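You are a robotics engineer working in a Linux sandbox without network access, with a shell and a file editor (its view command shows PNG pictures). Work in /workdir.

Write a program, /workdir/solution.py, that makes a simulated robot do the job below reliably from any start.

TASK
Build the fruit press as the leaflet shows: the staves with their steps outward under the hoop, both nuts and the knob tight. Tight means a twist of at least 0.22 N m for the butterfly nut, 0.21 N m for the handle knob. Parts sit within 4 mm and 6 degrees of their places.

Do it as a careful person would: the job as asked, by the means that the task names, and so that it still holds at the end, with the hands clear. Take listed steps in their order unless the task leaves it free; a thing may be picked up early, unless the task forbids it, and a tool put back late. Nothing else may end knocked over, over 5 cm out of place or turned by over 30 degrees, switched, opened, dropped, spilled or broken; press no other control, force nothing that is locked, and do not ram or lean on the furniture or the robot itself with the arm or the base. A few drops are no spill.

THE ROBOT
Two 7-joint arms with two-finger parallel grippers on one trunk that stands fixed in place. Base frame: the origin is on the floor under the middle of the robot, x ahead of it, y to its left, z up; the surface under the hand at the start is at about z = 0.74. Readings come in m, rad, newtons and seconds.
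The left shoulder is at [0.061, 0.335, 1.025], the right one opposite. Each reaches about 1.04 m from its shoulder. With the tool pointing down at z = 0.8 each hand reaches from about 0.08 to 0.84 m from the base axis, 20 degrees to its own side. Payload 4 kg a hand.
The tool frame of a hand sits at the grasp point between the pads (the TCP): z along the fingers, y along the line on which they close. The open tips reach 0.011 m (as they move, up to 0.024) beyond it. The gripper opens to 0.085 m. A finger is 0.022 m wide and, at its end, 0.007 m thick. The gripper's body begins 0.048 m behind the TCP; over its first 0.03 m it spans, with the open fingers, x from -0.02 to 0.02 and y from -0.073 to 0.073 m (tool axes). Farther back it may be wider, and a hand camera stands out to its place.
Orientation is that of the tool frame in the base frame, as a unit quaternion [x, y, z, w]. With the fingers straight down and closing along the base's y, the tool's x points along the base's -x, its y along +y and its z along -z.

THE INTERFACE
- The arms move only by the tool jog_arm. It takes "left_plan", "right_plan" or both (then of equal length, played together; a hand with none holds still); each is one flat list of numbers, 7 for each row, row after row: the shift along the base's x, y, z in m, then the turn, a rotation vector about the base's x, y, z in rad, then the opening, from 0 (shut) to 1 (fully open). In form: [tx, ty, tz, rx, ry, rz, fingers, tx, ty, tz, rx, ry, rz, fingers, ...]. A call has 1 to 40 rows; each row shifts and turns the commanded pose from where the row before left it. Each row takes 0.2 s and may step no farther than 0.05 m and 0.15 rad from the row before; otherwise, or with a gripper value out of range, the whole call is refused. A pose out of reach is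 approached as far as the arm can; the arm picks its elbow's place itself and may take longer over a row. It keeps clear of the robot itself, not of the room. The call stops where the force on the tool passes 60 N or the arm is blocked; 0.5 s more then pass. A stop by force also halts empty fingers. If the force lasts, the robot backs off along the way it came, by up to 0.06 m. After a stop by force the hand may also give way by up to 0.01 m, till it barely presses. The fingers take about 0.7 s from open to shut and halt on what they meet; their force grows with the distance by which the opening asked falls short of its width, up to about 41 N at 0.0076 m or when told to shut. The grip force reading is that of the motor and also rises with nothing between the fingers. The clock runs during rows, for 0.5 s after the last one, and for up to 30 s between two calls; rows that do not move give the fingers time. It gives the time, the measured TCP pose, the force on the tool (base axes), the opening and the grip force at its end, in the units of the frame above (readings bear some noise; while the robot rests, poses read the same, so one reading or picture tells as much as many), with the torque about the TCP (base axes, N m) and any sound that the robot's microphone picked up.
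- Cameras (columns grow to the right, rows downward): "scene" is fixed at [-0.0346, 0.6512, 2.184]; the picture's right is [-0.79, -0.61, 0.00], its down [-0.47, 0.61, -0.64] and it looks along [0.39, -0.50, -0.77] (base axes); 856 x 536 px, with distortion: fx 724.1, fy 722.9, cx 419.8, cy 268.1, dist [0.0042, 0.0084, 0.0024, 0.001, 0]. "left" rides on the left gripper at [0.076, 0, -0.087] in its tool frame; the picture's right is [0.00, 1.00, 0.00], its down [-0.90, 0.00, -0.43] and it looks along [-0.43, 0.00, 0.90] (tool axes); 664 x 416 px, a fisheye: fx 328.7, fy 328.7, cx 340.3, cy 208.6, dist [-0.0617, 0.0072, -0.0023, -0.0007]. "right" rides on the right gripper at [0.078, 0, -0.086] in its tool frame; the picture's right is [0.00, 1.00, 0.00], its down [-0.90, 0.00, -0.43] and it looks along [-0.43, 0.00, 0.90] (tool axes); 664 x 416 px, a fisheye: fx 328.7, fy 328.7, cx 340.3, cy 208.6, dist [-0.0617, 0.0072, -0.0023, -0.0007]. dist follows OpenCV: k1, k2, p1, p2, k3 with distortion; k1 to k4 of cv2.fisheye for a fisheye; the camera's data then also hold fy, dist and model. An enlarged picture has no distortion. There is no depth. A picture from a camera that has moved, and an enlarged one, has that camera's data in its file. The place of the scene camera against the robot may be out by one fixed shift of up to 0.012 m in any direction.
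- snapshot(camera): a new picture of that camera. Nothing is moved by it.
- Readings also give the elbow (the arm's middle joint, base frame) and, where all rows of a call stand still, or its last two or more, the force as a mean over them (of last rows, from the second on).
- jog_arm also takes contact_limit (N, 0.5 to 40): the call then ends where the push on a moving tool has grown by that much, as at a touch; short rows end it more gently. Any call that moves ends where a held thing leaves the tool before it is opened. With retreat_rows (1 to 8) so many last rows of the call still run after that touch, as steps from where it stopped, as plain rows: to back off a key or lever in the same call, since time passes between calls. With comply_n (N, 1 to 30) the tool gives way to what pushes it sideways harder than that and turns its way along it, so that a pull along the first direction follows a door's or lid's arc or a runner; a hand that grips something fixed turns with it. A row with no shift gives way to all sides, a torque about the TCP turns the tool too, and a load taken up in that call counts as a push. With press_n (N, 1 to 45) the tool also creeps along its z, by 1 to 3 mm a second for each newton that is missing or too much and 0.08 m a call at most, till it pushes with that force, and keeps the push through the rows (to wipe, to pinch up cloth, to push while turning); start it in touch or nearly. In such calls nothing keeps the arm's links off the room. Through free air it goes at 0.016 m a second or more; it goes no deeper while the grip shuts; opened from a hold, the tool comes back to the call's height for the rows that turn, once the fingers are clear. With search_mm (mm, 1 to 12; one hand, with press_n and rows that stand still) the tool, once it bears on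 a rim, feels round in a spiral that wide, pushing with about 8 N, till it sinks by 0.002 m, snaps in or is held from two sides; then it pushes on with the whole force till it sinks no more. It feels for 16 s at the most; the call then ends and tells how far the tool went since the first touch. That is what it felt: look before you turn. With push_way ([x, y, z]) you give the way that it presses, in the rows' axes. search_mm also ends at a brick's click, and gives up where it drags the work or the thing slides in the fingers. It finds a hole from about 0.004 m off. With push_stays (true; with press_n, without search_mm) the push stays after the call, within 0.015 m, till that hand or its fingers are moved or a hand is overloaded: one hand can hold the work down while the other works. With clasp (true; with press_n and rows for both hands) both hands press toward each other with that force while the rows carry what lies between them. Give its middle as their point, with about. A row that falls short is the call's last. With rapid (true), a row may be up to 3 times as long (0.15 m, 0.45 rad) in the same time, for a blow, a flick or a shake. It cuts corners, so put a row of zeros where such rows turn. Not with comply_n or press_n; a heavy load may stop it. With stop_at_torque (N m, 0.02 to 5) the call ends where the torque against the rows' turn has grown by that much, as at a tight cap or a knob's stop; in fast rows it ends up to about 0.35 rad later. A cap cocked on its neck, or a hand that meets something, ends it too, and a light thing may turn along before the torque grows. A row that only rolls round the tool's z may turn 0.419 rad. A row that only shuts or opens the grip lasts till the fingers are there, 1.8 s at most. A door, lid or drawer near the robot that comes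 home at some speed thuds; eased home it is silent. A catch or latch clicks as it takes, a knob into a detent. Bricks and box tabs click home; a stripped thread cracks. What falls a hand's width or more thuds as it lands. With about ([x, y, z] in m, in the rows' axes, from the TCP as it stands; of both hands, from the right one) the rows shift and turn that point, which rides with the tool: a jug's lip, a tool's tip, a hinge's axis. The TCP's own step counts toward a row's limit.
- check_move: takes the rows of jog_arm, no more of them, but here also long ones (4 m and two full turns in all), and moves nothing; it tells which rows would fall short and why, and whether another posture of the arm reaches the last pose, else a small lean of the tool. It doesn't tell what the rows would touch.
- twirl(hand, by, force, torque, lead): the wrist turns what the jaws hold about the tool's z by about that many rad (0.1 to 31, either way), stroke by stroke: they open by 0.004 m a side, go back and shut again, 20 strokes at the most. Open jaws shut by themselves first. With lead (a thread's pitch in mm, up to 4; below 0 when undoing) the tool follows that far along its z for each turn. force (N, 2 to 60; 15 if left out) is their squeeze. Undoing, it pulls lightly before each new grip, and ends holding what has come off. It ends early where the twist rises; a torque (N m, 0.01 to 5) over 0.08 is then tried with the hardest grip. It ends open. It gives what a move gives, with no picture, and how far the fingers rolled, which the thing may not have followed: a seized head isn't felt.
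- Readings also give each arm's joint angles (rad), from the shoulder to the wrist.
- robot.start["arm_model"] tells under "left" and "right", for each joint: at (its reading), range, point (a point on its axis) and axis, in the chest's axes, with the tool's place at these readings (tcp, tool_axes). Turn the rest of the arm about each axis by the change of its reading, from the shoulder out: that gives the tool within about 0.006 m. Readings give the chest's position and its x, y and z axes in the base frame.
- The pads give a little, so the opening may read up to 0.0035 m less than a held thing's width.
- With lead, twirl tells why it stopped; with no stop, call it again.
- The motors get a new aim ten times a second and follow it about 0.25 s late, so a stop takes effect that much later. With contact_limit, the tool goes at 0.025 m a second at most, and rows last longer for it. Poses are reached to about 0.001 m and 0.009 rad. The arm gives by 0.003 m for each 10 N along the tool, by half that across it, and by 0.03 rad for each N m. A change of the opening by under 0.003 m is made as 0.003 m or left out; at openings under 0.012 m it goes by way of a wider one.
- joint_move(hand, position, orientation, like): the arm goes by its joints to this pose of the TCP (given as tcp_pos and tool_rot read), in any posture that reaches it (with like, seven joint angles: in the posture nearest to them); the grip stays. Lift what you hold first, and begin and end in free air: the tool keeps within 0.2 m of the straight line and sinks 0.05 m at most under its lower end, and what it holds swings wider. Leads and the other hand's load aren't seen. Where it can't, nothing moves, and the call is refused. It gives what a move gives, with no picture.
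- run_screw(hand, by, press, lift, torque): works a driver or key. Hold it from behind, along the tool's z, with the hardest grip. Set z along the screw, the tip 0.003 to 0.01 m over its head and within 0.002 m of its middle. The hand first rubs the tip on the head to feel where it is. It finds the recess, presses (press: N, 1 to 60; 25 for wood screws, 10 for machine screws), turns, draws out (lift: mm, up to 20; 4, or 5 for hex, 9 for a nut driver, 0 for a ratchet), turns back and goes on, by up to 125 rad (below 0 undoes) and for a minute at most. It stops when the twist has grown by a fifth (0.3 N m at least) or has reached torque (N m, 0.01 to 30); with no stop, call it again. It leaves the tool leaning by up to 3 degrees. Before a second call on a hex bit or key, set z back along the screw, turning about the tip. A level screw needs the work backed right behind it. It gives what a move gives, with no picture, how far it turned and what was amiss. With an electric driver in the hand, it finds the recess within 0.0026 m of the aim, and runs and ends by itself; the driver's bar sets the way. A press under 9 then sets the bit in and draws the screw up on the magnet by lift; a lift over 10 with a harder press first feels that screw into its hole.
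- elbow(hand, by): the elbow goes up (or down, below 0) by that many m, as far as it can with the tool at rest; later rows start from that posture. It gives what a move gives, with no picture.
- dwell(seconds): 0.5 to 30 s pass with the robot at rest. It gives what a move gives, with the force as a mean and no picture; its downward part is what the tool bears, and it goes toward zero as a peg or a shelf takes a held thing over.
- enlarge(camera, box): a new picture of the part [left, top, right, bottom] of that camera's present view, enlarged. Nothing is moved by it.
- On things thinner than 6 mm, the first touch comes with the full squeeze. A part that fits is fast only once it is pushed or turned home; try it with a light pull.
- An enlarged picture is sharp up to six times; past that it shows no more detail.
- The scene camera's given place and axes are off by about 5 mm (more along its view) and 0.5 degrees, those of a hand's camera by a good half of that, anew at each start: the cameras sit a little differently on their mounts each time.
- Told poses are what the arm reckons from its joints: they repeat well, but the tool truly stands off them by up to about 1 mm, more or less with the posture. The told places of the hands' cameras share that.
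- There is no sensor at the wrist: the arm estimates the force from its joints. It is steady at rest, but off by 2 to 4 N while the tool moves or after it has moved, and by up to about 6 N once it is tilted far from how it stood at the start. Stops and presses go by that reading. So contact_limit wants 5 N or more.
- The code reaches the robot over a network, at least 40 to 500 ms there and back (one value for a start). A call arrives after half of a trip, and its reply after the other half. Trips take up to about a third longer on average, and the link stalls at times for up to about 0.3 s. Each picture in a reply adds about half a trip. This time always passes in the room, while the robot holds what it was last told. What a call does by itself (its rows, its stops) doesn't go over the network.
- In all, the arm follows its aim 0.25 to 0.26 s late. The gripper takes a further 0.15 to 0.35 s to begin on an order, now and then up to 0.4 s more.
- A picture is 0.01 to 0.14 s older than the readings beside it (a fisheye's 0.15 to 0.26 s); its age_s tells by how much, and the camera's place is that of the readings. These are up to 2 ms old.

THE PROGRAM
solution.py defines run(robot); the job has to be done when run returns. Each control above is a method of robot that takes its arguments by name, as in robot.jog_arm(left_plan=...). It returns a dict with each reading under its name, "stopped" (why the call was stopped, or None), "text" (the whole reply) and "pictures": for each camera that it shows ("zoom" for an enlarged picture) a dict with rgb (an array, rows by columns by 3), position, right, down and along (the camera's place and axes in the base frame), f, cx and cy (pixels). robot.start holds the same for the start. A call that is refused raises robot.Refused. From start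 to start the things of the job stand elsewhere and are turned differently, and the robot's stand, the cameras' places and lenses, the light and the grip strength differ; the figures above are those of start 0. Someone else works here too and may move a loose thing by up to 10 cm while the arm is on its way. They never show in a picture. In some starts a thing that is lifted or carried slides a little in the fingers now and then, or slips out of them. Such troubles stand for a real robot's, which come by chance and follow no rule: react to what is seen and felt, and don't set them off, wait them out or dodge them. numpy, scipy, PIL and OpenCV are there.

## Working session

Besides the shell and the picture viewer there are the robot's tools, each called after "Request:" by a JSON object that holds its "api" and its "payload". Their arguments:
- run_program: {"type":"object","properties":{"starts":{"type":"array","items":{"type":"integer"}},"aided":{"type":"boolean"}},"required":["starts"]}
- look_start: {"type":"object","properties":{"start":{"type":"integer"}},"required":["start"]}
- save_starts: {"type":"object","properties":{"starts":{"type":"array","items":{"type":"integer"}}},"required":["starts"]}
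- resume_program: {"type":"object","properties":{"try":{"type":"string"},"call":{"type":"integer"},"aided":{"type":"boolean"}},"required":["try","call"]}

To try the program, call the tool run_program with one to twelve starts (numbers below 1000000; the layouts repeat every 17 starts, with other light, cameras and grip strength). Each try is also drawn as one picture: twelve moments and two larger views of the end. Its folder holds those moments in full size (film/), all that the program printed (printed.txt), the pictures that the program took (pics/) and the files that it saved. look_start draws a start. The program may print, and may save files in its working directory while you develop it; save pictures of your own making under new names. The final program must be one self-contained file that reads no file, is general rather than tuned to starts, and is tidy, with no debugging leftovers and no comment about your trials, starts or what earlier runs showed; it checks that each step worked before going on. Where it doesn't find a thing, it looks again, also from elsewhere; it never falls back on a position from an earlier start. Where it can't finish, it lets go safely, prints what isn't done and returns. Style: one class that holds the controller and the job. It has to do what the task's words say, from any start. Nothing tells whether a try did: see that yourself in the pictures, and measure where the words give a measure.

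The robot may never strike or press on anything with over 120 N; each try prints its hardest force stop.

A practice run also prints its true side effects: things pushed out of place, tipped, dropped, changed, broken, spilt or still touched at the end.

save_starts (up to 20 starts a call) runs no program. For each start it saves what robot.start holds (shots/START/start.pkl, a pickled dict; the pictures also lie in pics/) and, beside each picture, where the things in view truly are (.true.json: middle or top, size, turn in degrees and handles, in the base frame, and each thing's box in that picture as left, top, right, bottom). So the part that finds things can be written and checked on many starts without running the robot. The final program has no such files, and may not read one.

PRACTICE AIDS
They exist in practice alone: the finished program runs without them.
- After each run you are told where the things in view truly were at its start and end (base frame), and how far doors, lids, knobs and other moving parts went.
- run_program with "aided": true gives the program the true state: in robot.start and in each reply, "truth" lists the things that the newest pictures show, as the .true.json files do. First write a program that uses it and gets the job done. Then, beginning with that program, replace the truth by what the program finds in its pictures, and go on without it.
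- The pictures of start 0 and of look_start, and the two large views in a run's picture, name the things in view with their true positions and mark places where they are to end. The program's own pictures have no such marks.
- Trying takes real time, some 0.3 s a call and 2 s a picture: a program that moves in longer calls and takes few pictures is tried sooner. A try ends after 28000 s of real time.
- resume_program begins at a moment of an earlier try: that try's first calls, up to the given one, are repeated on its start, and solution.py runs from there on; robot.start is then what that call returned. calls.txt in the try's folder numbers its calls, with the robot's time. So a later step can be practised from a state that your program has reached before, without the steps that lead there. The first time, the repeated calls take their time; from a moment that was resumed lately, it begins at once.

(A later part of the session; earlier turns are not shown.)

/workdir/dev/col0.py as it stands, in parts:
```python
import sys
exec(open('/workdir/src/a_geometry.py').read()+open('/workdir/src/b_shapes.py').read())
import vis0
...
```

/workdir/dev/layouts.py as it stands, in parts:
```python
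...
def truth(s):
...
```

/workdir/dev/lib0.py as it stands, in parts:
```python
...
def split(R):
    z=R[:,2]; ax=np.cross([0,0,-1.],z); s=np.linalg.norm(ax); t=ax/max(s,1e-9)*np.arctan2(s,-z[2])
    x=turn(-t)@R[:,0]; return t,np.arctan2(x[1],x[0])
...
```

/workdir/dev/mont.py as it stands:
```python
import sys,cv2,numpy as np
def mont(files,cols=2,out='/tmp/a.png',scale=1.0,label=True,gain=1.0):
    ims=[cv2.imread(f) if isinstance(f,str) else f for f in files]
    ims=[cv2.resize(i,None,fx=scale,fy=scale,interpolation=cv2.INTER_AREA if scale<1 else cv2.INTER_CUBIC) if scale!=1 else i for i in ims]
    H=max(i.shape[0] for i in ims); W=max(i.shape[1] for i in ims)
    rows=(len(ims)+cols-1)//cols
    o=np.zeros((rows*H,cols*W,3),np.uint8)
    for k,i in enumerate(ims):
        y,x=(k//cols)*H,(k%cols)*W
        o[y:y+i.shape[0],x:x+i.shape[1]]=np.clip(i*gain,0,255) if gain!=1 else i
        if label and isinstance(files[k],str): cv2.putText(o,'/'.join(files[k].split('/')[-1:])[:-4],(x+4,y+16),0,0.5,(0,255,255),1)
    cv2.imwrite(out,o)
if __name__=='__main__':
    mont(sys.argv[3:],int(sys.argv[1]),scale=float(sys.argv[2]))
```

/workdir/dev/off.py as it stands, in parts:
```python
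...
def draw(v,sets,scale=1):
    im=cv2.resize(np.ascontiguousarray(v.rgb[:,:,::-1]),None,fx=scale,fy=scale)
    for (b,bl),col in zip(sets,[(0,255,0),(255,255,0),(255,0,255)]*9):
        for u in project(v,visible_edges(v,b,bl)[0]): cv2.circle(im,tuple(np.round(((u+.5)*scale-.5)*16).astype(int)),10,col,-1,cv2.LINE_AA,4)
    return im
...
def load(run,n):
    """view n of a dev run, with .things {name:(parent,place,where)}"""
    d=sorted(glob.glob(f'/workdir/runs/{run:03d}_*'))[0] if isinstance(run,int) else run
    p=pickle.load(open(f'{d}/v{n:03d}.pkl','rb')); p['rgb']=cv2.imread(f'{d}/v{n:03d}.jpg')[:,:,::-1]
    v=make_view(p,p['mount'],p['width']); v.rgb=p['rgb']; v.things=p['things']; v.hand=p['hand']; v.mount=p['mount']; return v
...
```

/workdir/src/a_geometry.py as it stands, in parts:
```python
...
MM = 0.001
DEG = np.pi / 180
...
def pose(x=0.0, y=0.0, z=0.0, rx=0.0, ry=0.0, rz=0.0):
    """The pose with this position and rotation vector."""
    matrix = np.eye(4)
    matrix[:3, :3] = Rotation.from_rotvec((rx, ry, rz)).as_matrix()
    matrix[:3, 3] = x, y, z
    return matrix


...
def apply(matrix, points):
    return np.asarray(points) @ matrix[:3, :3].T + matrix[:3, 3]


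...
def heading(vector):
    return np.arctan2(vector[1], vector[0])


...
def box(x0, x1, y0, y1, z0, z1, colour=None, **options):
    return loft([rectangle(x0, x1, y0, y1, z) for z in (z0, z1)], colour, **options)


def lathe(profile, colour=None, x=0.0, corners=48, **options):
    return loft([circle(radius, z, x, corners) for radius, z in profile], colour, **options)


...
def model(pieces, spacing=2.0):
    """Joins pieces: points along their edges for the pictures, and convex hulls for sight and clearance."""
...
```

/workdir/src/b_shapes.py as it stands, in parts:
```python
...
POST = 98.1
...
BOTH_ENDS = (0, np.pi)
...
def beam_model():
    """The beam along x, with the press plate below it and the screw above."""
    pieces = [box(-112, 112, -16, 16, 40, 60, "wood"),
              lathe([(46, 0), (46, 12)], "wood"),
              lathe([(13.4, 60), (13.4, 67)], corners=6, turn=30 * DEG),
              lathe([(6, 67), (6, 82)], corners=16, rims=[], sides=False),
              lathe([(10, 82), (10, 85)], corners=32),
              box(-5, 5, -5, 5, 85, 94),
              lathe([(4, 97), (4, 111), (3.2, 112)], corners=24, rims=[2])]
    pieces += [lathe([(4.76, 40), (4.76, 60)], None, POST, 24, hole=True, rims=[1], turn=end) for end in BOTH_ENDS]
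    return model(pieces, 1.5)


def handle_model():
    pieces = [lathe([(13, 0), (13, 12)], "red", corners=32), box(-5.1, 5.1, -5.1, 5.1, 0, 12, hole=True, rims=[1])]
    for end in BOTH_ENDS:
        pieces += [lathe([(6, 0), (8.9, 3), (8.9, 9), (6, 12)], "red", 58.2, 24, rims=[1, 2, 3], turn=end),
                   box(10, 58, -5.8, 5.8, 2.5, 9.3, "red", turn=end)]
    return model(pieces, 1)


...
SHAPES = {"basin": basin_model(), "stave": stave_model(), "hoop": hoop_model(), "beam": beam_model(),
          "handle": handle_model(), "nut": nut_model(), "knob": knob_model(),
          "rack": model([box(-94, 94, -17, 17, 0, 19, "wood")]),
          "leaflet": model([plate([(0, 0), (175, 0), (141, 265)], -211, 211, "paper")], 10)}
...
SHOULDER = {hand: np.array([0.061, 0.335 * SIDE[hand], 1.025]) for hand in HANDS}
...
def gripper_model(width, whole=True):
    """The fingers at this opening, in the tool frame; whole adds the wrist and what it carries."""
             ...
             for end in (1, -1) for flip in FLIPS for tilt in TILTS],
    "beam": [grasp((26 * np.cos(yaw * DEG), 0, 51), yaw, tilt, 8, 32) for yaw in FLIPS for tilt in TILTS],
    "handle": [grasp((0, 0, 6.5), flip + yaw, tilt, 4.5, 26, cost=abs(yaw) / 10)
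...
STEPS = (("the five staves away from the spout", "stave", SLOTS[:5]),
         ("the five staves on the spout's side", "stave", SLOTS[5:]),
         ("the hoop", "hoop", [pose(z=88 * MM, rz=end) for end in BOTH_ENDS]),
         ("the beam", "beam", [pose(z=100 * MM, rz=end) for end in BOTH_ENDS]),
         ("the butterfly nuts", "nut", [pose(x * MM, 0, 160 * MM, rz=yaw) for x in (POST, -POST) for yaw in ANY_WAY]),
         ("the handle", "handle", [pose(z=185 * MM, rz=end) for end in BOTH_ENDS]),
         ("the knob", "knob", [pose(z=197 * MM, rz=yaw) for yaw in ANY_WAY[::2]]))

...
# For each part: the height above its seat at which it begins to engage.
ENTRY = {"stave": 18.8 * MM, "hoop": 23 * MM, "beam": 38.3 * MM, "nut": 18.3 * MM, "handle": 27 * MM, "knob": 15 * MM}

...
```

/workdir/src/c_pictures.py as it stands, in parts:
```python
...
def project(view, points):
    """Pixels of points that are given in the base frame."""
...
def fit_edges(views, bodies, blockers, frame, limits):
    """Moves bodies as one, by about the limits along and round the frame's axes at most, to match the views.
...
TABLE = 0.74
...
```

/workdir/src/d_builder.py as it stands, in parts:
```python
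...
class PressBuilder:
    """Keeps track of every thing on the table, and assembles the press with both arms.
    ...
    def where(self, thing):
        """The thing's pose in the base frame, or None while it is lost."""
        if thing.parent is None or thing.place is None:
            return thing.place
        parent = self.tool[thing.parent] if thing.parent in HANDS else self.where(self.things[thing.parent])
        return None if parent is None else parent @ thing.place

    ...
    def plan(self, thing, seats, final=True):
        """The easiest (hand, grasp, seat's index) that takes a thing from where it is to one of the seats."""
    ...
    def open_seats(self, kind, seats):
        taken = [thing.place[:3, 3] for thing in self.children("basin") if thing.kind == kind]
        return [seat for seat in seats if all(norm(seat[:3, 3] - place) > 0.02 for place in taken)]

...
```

```bash
cd /workdir && f=$(ls -d runs/*_start16 | tail -1); echo $f; cut -c1-230 $f/log.txt | grep -v "jog_a.*n[0-9]*  " 
```

```text
runs/019_start16
#1 t601 twirl r n0 {'by': 12.566370614359172, 'force': 15, 'torque': 0.33, 'lead': 1.25} [0.4277, -0.1479, 0.9384] F [0.0, -2.3, -0.7] w 0.0568 q7 -2.698 el 1.39 
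      TEXT fingers rolled: 12.566 | strokes: 5
    v1 fit basin+12 ag 0.60 n 905 d [ 0.4 -0.9  0.3  1.5 -0.5 -1.1]
    v1 fit nut 2+0 ag 0.83 n 347 d [-0.1  0.5  1.  -0.2 -0.  13.9]
    gap 0.007185612895399318 None [0.39, -0.04, 0.06]
#5 t662 twirl r n0 {'by': 12.566370614359172, 'force': 15, 'torque': 0.33, 'lead': 1.25} [0.4274, -0.1477, 0.9371] F [0.7, -0.6, 0.6] w 0.0568 q7 -2.702 el 1.39 
      TEXT fingers rolled: 12.566 | strokes: 5
    v2 fit basin+12 ag 0.57 n 897 d [ 0.5 -1.1  0.3  1.5 -0.7 -0.6]
    v2 fit nut 2+0 ag 0.76 n 335 d [  0.   -0.4   0.2  -0.    0.  -21.5]
    gap 0.005102088289508089 None [0.11, -0.13, 0.16]
#9 t724 twirl r n0 {'by': 12.566370614359172, 'force': 15, 'torque': 0.33, 'lead': 1.25} [0.4279, -0.1476, 0.9349] F [-2.0, -0.1, 0.7] w 0.0572 q7 -2.683 el 1.39 
      TEXT fingers rolled: 12.566 | strokes: 5
    v3 fit basin+12 ag 0.59 n 934 d [ 0.5 -1.   0.3  1.5 -0.6 -0.7]
    v3 fit nut 2+0 ag 0.80 n 330 d [-0.   0.4  0.2  0.  -0.2 20.1]
    gap 0.002920224145498085 None [0.12, -0.49, -0.02]
#13 t764 twirl r n0 {'by': 12.566370614359172, 'force': 15, 'torque': 0.33, 'lead': 1.25} [0.4278, -0.1477, 0.9348] F [1.1, 1.1, 1.0] w 0.0152 q7 -0.822 el 1.42 STOP  shut on nothing
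      TEXT fingers rolled: 1.99 | strokes: 3 | stopped: the grip shut on nothing
    v4 fit basin+12 ag 0.47 n 735 d [ 0.4 -0.4  0.3 -1.6 -0.2 -0.7]
    v4 fit nut 2+0 ag 0.72 n 141 d [-0.3 -0.  -0.1  0.1 -0.3 31.2]
    gap 0.002473332531644168 the grip shut on nothing [0.09, -0.02, 0.08]
    v5 fit handle+0 ag 0.88 n 555 d [-1.9  0.3 -0.7 -0.  -0.  -1.7]
    v6 fit handle+0 ag 0.84 n 581 d [ 0.4  0.4 -0.2 -0.   0.2 -0.3]
    v7 fit handle+0 ag 0.83 n 579 d [ 0.2 -0.1 -0.1 -0.   0.4  0.1]
#23 t784 jog_a r n3 {'contact_limit': 12} [0.5177, -0.3279, 0.7656] F [-0.3, 0.7, -0.4] w 0.044 q7 1.559 el 1.34 
    v8 fit basin+13 ag 0.72 n 2031 d [-0.2 -0.3  0.4 -0.1  0.8 -4.3]
    v8 fit handle+0 ag 0.82 n 563 d [-0.1 -0.1  0.2  0.3 -2.2 -0.9]
    v8 fit handle+0 ag 0.82 n 563 d [-0.4 -0.1  0.7  0.3 -8.4 -1.2]
    v9 fit basin+13 ag 0.71 n 2063 d [-0.1 -0.1  0.3 -0.2  0.6 -0.5]
    v9 fit handle+0 ag 0.84 n 563 d [-0.1  0.   0.1  0.  -1.7 -0.1]
    v9 fit handle+0 ag 0.83 n 563 d [-0.3  0.   0.6  0.1 -7.  -0.6]
    align [-0.4  0.3  4.6  3.3 -0.3  3.4]
    left [ 0.8 -1.   0.  -3.2 -3.7 -4.3]
    left [ 0.2  0.1 -0.4 -3.2 -3.7 -4.3]
#31 t800 jog_a r n12 {'contact_limit': 14} [0.4401, -0.0516, 0.9545] F [-2.5, -0.8, -0.8] w 0.026 q7 0.799 el 1.4 STOP in row 11 (right hand): limit was asked; the commanded pose now lies on the row's 
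    gap handle 2.9
    v10 fit basin+14 ag 0.60 n 2845 d [-0.1  0.1  0.1  0.  -0.7 -1.3]
    v10 fit handle+0 ag 0.82 n 565 d [-0.2 -0.   3.2  2.   8.8 -1.6]
    v11 fit knob+0 ag 0.87 n 173 d [  -1.    -1.2   -0.1   -0.    -0.  -181.3]
    v12 fit knob+0 ag 0.96 n 216 d [ -0.2   0.1  -0.3  -0.   -0.1 -34.7]
    v13 fit knob+0 ag 0.98 n 210 d [ 0.  -0.  -0.3 -0.  -0.1  1.7]
#42 t820 jog_a r n3 {'contact_limit': 12} [0.4508, -0.4488, 0.7667] F [1.5, 1.5, 0.2] w 0.0472 q7 0.295 el 1.35 
    v14 fit basin+14 ag 0.48 n 1405 d [ 0.   0.8  0.6 -0.9 -0.8  5.9]
    v14 fit knob+0 ag 0.90 n 215 d [-0.1  0.   0.1  0.2 -4.2 -0.1]
    v14 fit knob+0 ag 0.90 n 215 d [-0.4  0.   0.5  0.1 -8.4 -0.1]
    v15 fit basin+14 ag 0.55 n 1036 d [ 0.  -0.1  0.9 -0.6 -0.9  0.8]
    v15 fit knob+0 ag 0.91 n 215 d [-0.   0.   0.1  0.1 -0.4  0. ]
    v15 fit knob+0 ag 0.90 n 215 d [-0.2 -0.   0.2  0.1 -1.2 -0. ]
    align [ 0.3 -0.   5.2 -1.1  2.6 -0.4]
    left [ 0.2 -0.2 -0.8 -0.6  2.5  1.2]
    left [ 0.2 -0.2 -0.8 -0.6  2.5  1.2]
#49 t834 jog_a r n9 {'contact_limit': 8} [0.4395, -0.0507, 0.9756] F [1.7, -2.1, 1.4] w 0.0296 q7 0.073 el 1.41 STOP in row 6 (right hand): limit was asked; the commanded pose now lies on the row's l
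    gap knob 10.2
#50 t841 jog_a r n3 {'press_n': 8, 'search_mm': 5, 'push_way': [0, 0, -1]} [0.4406, -0.0493, 0.9751] F [-1.6, -0.3, -1.0] w 0.0296 q7 0.065 el 1.4 STOP in row 3 (right hand): it sank and bears again, or is held from two sides; the
      TEXT right joints allow a turn about the tool's z of: [4.014, -4.014] | the right tool went since the first touch: [0.0012, 0.0015, -0.0005] | stopped in row 3 (right hand): it sank and bears again, or is held from two sides
    gap knob 9.7
#51 t894 twirl r n0 {'by': 12.566370614359172, 'force': 15, 'torque': 0.33, 'lead': 1.25} [0.4395, -0.0513, 0.9732] F [-1.3, -0.7, -2.2] w 0.0444 q7 -2.765 el 1.39 
      TEXT fingers rolled: 12.566 | strokes: 5
    v16 fit basin+14 ag 0.57 n 683 d [ 1.3 -1.6  0.3  0.9 -0.1  0.5]
    v16 fit knob+0 ag 0.83 n 216 d [ -0.3   0.3   0.3  -0.8  -0.8 -86.2]
    gap 0.008817679802638034 None [0.25, -0.32, 0.05]
#55 t957 twirl r n0 {'by': 12.566370614359172, 'force': 15, 'torque': 0.33, 'lead': 1.25} [0.4394, -0.0506, 0.9711] F [-0.1, -1.4, -0.9] w 0.0448 q7 -1.852 el 1.39 
      TEXT fingers rolled: 12.566 | strokes: 5
    v17 fit basin+14 ag 0.48 n 971 d [ 1.6 -0.1  0.2 -0.6 -0.  -2.6]
    v17 fit knob+0 ag 0.84 n 216 d [ 0.1  0.3 -0.4 -0.3  0.1 46.8]
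    gap 0.0061049076263292035 None [0.42, -0.23, 0.09]
#59 t1019 twirl r n0 {'by': 12.566370614359172, 'force': 15, 'torque': 0.33, 'lead': 1.25} [0.4393, -0.0496, 0.9695] F [-0.1, 0.7, 0.3] w 0.0452 q7 -1.833 el 1.39 
      TEXT fingers rolled: 12.566 | strokes: 5
    v18 fit basin+14 ag 0.41 n 986 d [ 1.1 -0.4  0.1 -0.  -0.2 -1.2]
    v18 fit knob+0 ag 0.88 n 214 d [-0.2 -0.  -1.5  0.2 -0.3 57.8]
    gap 0.0033099620117570394 None [0.09, -0.16, -0.06]
#63 t1042 twirl r n0 {'by': 12.566370614359172, 'force': 15, 'torque': 0.33, 'lead': 1.25} [0.4399, -0.0515, 0.9666] F [-1.6, -1.3, -1.0] w 0.0448 q7 0.668 el 1.4 STOP t at the wrist rose to the torque asked for
      TEXT fingers rolled: 0.297 | strokes: 2 | stopped: the twist at the wrist rose to the torque asked for
    v19 fit basin+14 ag 0.40 n 1197 d [-0.1 -0.5  0.3 -0.  -0.2  3.8]
    v19 fit knob+0 ag 0.94 n 246 d [ -0.1   0.4   0.8  -0.3  -0.4 231.2]
    gap 0.0027226290971513745 the twist at the wrist rose to the torque asked for [0.2, -0.39, 0.0]
    v20 fit basin+15 ag 0.75 n 752 d [-0.3 -0.3  0.7 -1.1 -0.   7.1]
    v20 fit knob+0 ag 0.92 n 250 d [-0.  -0.1  0.1  0.5  1.1  1.3]
real 1107 {'twirl': 900.4, 'enlarge': 29.3, 'jog_arm': 173.6}
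```

```bash
cd /workdir && f=runs/019_start16
python3 dev/mont.py 3 0.66 $f/o003.jpg $f/o004.jpg $f/o010.jpg $f/o015.jpg $f/o019.jpg $f/o020.jpg
```

```text
(no output)
```

View /tmp/a.png

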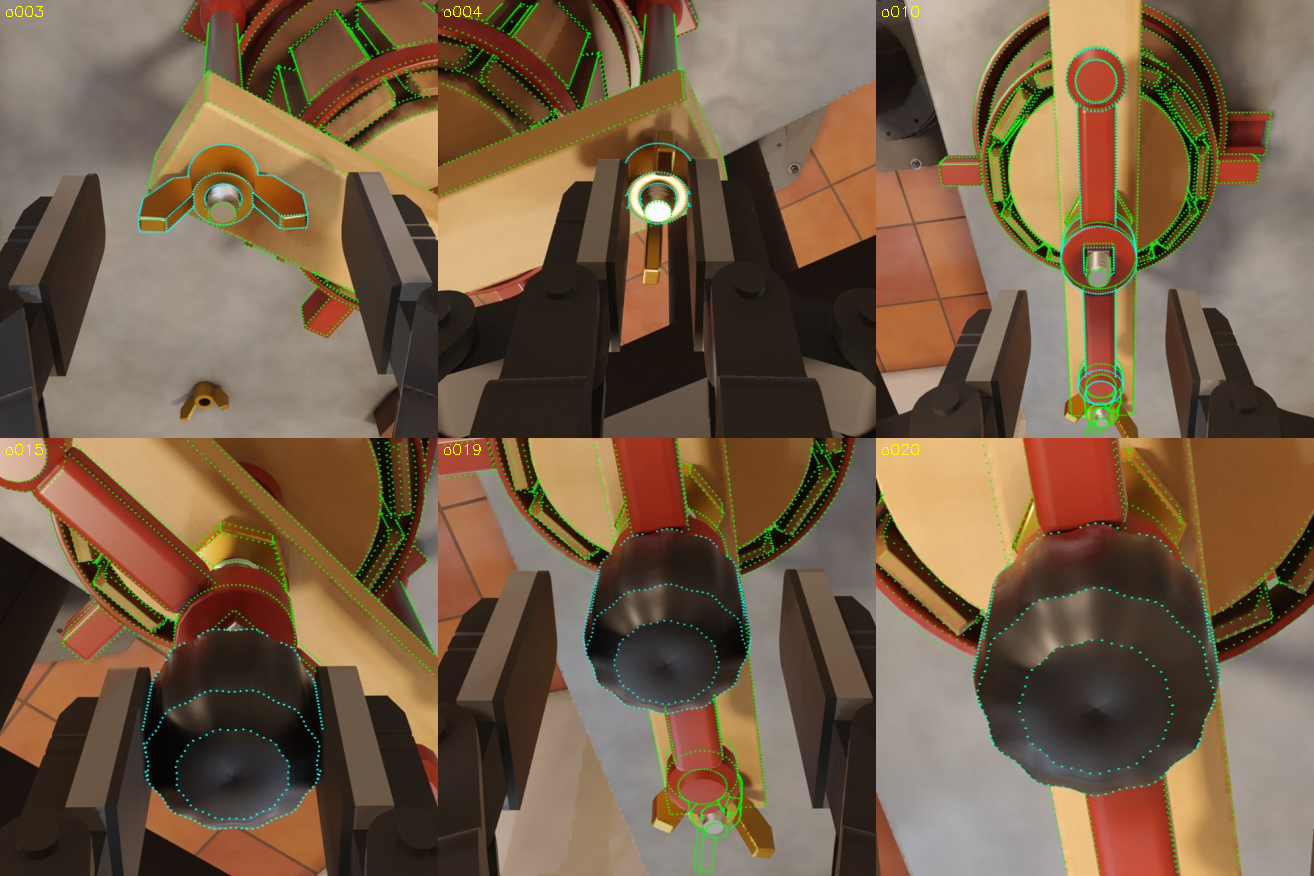

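View /workdir/runs/019_start16/film.png

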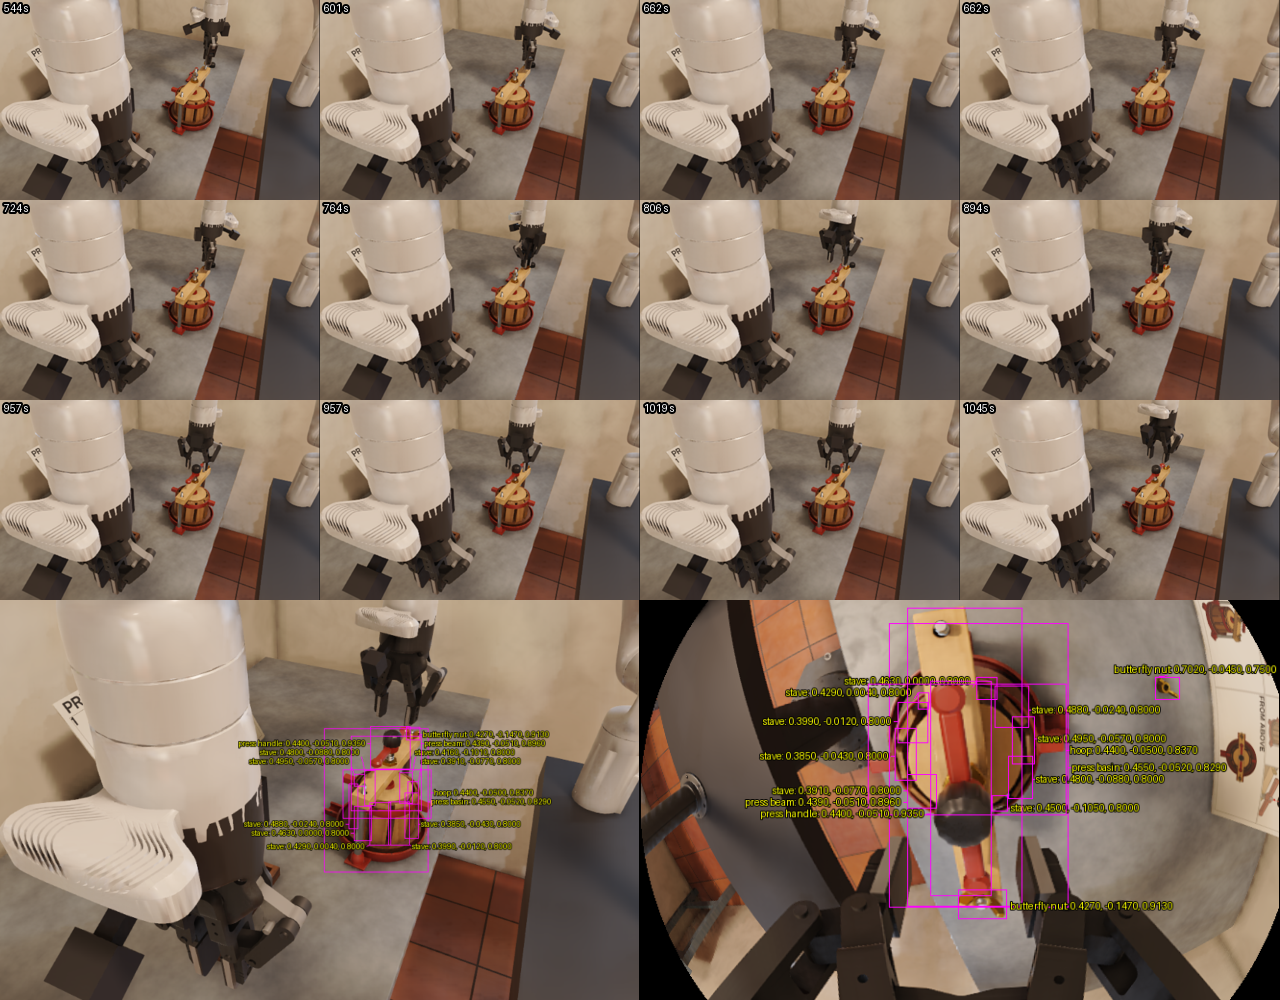

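```bash
cd /workdir/dev && cat > t3.py <<'E'
from off import *
P={'bar_top':box(-112,112,-16,16,40,60,rims=[1],sides=False),'bar_bot':box(-112,112,-16,16,40,60,rims=[0],sides=False),
'plate_top':lathe([(46,0),(46,12)],rims=[1],sides=False),'plate_bot':lathe([(46,0),(46,12)],rims=[0],sides=False),
'hex_top':lathe([(13.4,60),(13.4,67)],corners=6,turn=30*DEG,rims=[1],sides=False),'hex_bot':lathe([(13.4,60),(13.4,67)],corners=6,turn=30*DEG,rims=[0],sides=False),
'col_top':lathe([(10,82),(10,85)],corners=32,rims=[1],sides=False),'col_bot':lathe([(10,82),(10,85)],corners=32,rims=[0],sides=False),
'sq_top':box(-5,5,-5,5,85,94,rims=[1],sides=False),'stud':lathe([(4,97),(4,111),(3.2,112)],corners=24,rims=[2],sides=False)}
ims=[]
for run,ns in((14,(69,70,71,72,74)),(19,(8,9))):
  for n in ns:
    v=load(run,n); T=v.things['beam'][2]; bl=lambda v:[(gripper_model(v.width,False),v.tool)]
    m,a=fit_edges([v],[(SHAPES['beam'],T)],bl,T,(.004,.004,.0001,.001,.001,.02)); T=m@T
    o=f'{run} {n} {a:.2f} z{T[2,3]*1e3-740:.1f} '
    for k,p in P.items():
        sh=model([p],0.4); m,a=fit_edges([v],[(sh,T)],lambda v:bl(v)+[(SHAPES['beam'],T@pose(z=-.0001))],T,(.0001,.0001,.005,.001,.001,.001))
        o+=f'{k} {(m@T-T)[2,3]*1e3:.1f}({a:.1f}) '
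    print(o)
    if (run,n) in((14,71),(14,74)): ims.append(draw(v,[([(SHAPES['beam'],T)],bl(v))],1.0))
mont(ims,2)
E
python3 t3.py
```

```text
14 69 0.79 z-0.1 bar_top 1.8(1.0) bar_bot 0.0(0.0) plate_top 2.3(1.0) plate_bot 2.0(1.0) hex_top -0.4(0.8) hex_bot 1.6(1.0) col_top 4.2(1.0) col_bot 0.5(0.3) sq_top 1.9(0.1) stud 0.3(0.6) 
14 70 0.87 z1.3 bar_top 0.1(1.0) bar_bot 0.0(0.0) plate_top 0.5(1.0) plate_bot 1.0(1.0) hex_top -1.8(0.9) hex_bot -0.2(1.0) col_top 2.7(0.9) col_bot 2.8(0.8) sq_top 2.5(0.9) stud 0.0(0.0) 
14 71 0.86 z1.2 bar_top 0.1(0.9) bar_bot 0.0(0.0) plate_top 0.6(1.0) plate_bot 1.1(1.0) hex_top -1.1(1.0) hex_bot 1.1(0.9) col_top 3.1(1.0) col_bot 3.2(0.9) sq_top 3.2(0.9) stud -0.2(1.0) 
14 72 0.87 z194.7 bar_top 0.1(0.9) bar_bot 0.0(0.0) plate_top 0.5(1.0) plate_bot 0.6(1.0) hex_top 0.0(0.9) hex_bot 1.6(0.9) col_top 0.2(0.7) col_bot 3.2(0.7) sq_top 0.0(0.0) stud 0.0(0.0) 
14 74 0.81 z100.2 bar_top 0.9(1.0) bar_bot 0.0(0.0) plate_top 2.4(0.9) plate_bot 1.3(1.0) hex_top -0.3(0.9) hex_bot 1.8(1.0) col_top 4.3(1.0) col_bot 4.1(0.9) sq_top 3.9(0.9) stud 0.6(0.9) 
19 8 0.53 z100.3 bar_top 0.0(0.0) bar_bot 0.0(0.0) plate_top 3.3(0.9) plate_bot 0.7(0.8) hex_top 0.2(0.3) hex_bot 0.5(0.1) col_top 0.5(0.2) col_bot -0.1(0.1) sq_top 0.1(0.1) stud 0.0(0.0) 
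19 9 0.63 z100.4 bar_top 0.9(0.4) bar_bot 0.0(0.0) plate_top 2.9(0.9) plate_bot 1.0(0.9) hex_top 1.3(0.5) hex_bot 0.5(0.5) col_top 1.1(0.2) col_bot 0.1(0.1) sq_top 0.9(0.4) stud 0.7(0.3) 
```

View /tmp/a.png

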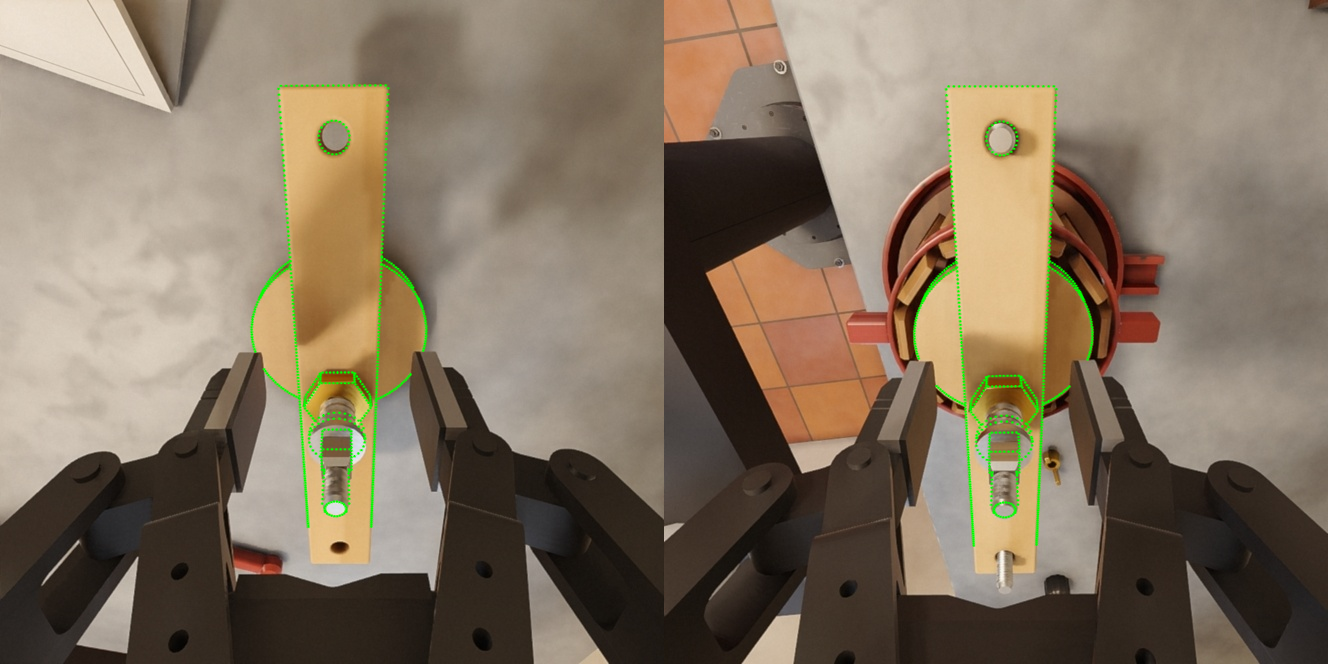

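```bash
cd /workdir && python3 - <<'E'
p='src/b_shapes.py'; s=open(p).read()
old=s[s.index('    pieces = [box(-112, 112'):s.index('def handle_model')]
new='''    pieces = [box(-112, 112, -16, 16, 40, 62, "wood"),
              lathe([(46, 0), (46, 14)], "wood"),
              lathe([(13.4, 62), (13.4, 67)], corners=6, turn=30 * DEG),
              lathe([(6, 67), (6, 85.5)], corners=16, rims=[], sides=False),
              lathe([(10, 85.5), (10, 88.7)], corners=32),
              box(-5, 5, -5, 5, 88.7, 98),
              lathe([(4, 100), (4, 111.3), (3.2, 112.3)], corners=24, rims=[2])]
    pieces += [lathe([(4.76, 40), (4.76, 62)], None, POST, 24, hole=True, rims=[1], turn=end) for end in BOTH_ENDS]
    return model(pieces, 1.5)


'''
s=s.replace(old,new).replace('0, 160 * MM','0, 162 * MM').replace('z=185 * MM','z=188.5 * MM').replace('z=197 * MM','z=200.3 * MM')
s=s.replace('"nut": 18.3 * MM, "handle": 27 * MM, "knob": 15 * MM','"nut": 16.3 * MM, "handle": 24 * MM, "knob": 12 * MM').replace("0, 51), yaw, tilt, 8, 32","0, 52), yaw, tilt, 9, 32")
open(p,'w').write(s)
E
cat > dev/sim.py <<'E'
from off import *
exec(open('/workdir/src/d_builder.py').read())
class Fake:
    class Refused(Exception): pass
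    start=pickle.load(open('/workdir/shots/0/start.pkl','rb'))
EDGE={}
def world(s):
    b=PressBuilder(Fake()); b.debug=lambda *a:None; T=truth(s); st=[]; k=0
    for t in T:
        y=t['yaw']*DEG; P=pose(*t['centre'][:2],TABLE,rz=y); n=t['name'].split()[-1]
        if n=='basin': b.things[n].place=P@pose(y=.0155)
        elif n=='stave': st.append(P)
        elif n=='nut': k+=1; b.things[f'nut {k}'].place=P
        else: b.things[n].place=P
    for r in (1,2):
        mids=[P for P in st if sum(norm(Q[:3,3]-P[:3,3])<.075 and abs((inv(P)@Q)[1,3])<.006 for Q in st)==5]
        b.things[f'rack {r}'].place=mids[r-1]
    return b
if __name__=='__main__':
  for s in range(17):
    b=world(s); basin=b.things['basin']; t0=time.time()
    if norm(basin.place[:2,3]-SHOULDER['left'][:2])>.62: basin.place[:2,3]=(.56,-.02)
    o=f'{s} maxd {max(norm(b.where(t)[:2,3]-SHOULDER["left"][:2]) for t in b.things.values() if t.kind=="stave"):.3f} '
    for title,kind,seats in STEPS:
        for t in [t for t in b.things.values() if t.kind==kind and t.place is not None and t.parent!='basin']:
            free=b.open_seats(kind,seats)
            if not free: break
            c=b.plan(t,[basin.place@x for x in free])
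            if c is None: o+=f' [{t.name} {np.round(b.where(t)[:2,3],2)} {round(heading(b.where(t)[:3,0])/DEG)}]'
            t.parent,t.place='basin',free[c[2] if c else 0]
    print(o,round(time.time()-t0,1))
E
cd dev && python3 sim.py
```

```text
0 maxd 0.727  [stave 6 [ 0.71 -0.  ] 68] [stave 9 [0.75 0.1 ] 68] [stave 10 [0.76 0.13] 68] 0.1
1 maxd 0.768  0.1
2 maxd 0.713  0.1
3 maxd 0.708  [stave 2 [0.58 0.08] 88] 0.1
4 maxd 0.690  [nut 2 [ 0.48 -0.1 ] -151] 0.1
5 maxd 0.633  0.1
6 maxd 0.705  0.1
7 maxd 0.662  0.1
8 maxd 0.654  [nut 1 [ 0.38 -0.42] 175] 0.1
9 maxd 0.640  0.1
10 maxd 0.683  0.1
11 maxd 0.631  [stave 1 [0.57 0.07] 93] 0.1
12 maxd 0.597  0.1
13 maxd 0.705  [nut 1 [0.48 0.03] 124] 0.1
14 maxd 0.568  [nut 1 [ 0.39 -0.31] 158] 0.1
15 maxd 0.668  0.1
16 maxd 0.641  0.1
```

```bash
cd /workdir
grep -n "fit hoop" runs/014_start16/log.txt | cut -c1-100; cd dev; python3 - <<'E'
from off import *
ims=[]
for n in (65,67,68):
    v=load(14,n); T=v.things['hoop'][2]; bl=[(gripper_model(v.width,False),v.tool)]
    m,a=fit_edges([v],[(SHAPES['hoop'],T)],lambda v:bl,T,(.003,.003,.001,.01,.01,.02)); T=m@T
    im=draw(v,[([(SHAPES['hoop'],T)],bl)],4)
    for e in (1,-1):
        c=(project(v,apply(T,[[0,.072*e,.008]]))[0]*4).astype(int)
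        if 220<c[0]<2436 and 220<c[1]<2436: ims.append(im[c[1]-220:c[1]+220,c[0]-220:c[0]+220])
mont(ims,3)
E
```

```text
283:    v63 fit hoop+0 ag 0.72 n 622 d [ -1.8   1.2  -0.5   0.1  -0.1 -19.1]
285:    v64 fit hoop+0 ag 0.80 n 513 d [ 0.3 -0.1 -0.3 -0.  -0.   3.8]
287:    v65 fit hoop+0 ag 0.70 n 460 d [ 0.3  0.1 -0.3  0.  -0.  -1.2]
292:    v66 fit hoop+0 ag 0.51 n 434 d [ 0.5  0.   0.2 -0.1  0.1  0.3]
293:    v66 fit hoop+0 ag 0.54 n 432 d [ 0.8  0.  -0.2 -0.1 -4.5  0.2]
296:    v67 fit hoop+0 ag 0.50 n 432 d [ 0.2  0.   0.  -0.  -0.2 -0. ]
297:    v67 fit hoop+0 ag 0.51 n 430 d [ 0.4  0.  -0.4  0.  -5.8 -0. ]
307:    v68 fit hoop+0 ag 0.70 n 336 d [ 0.2 -0.3 -0.1 -2.7 -2.6 -0.9]
```

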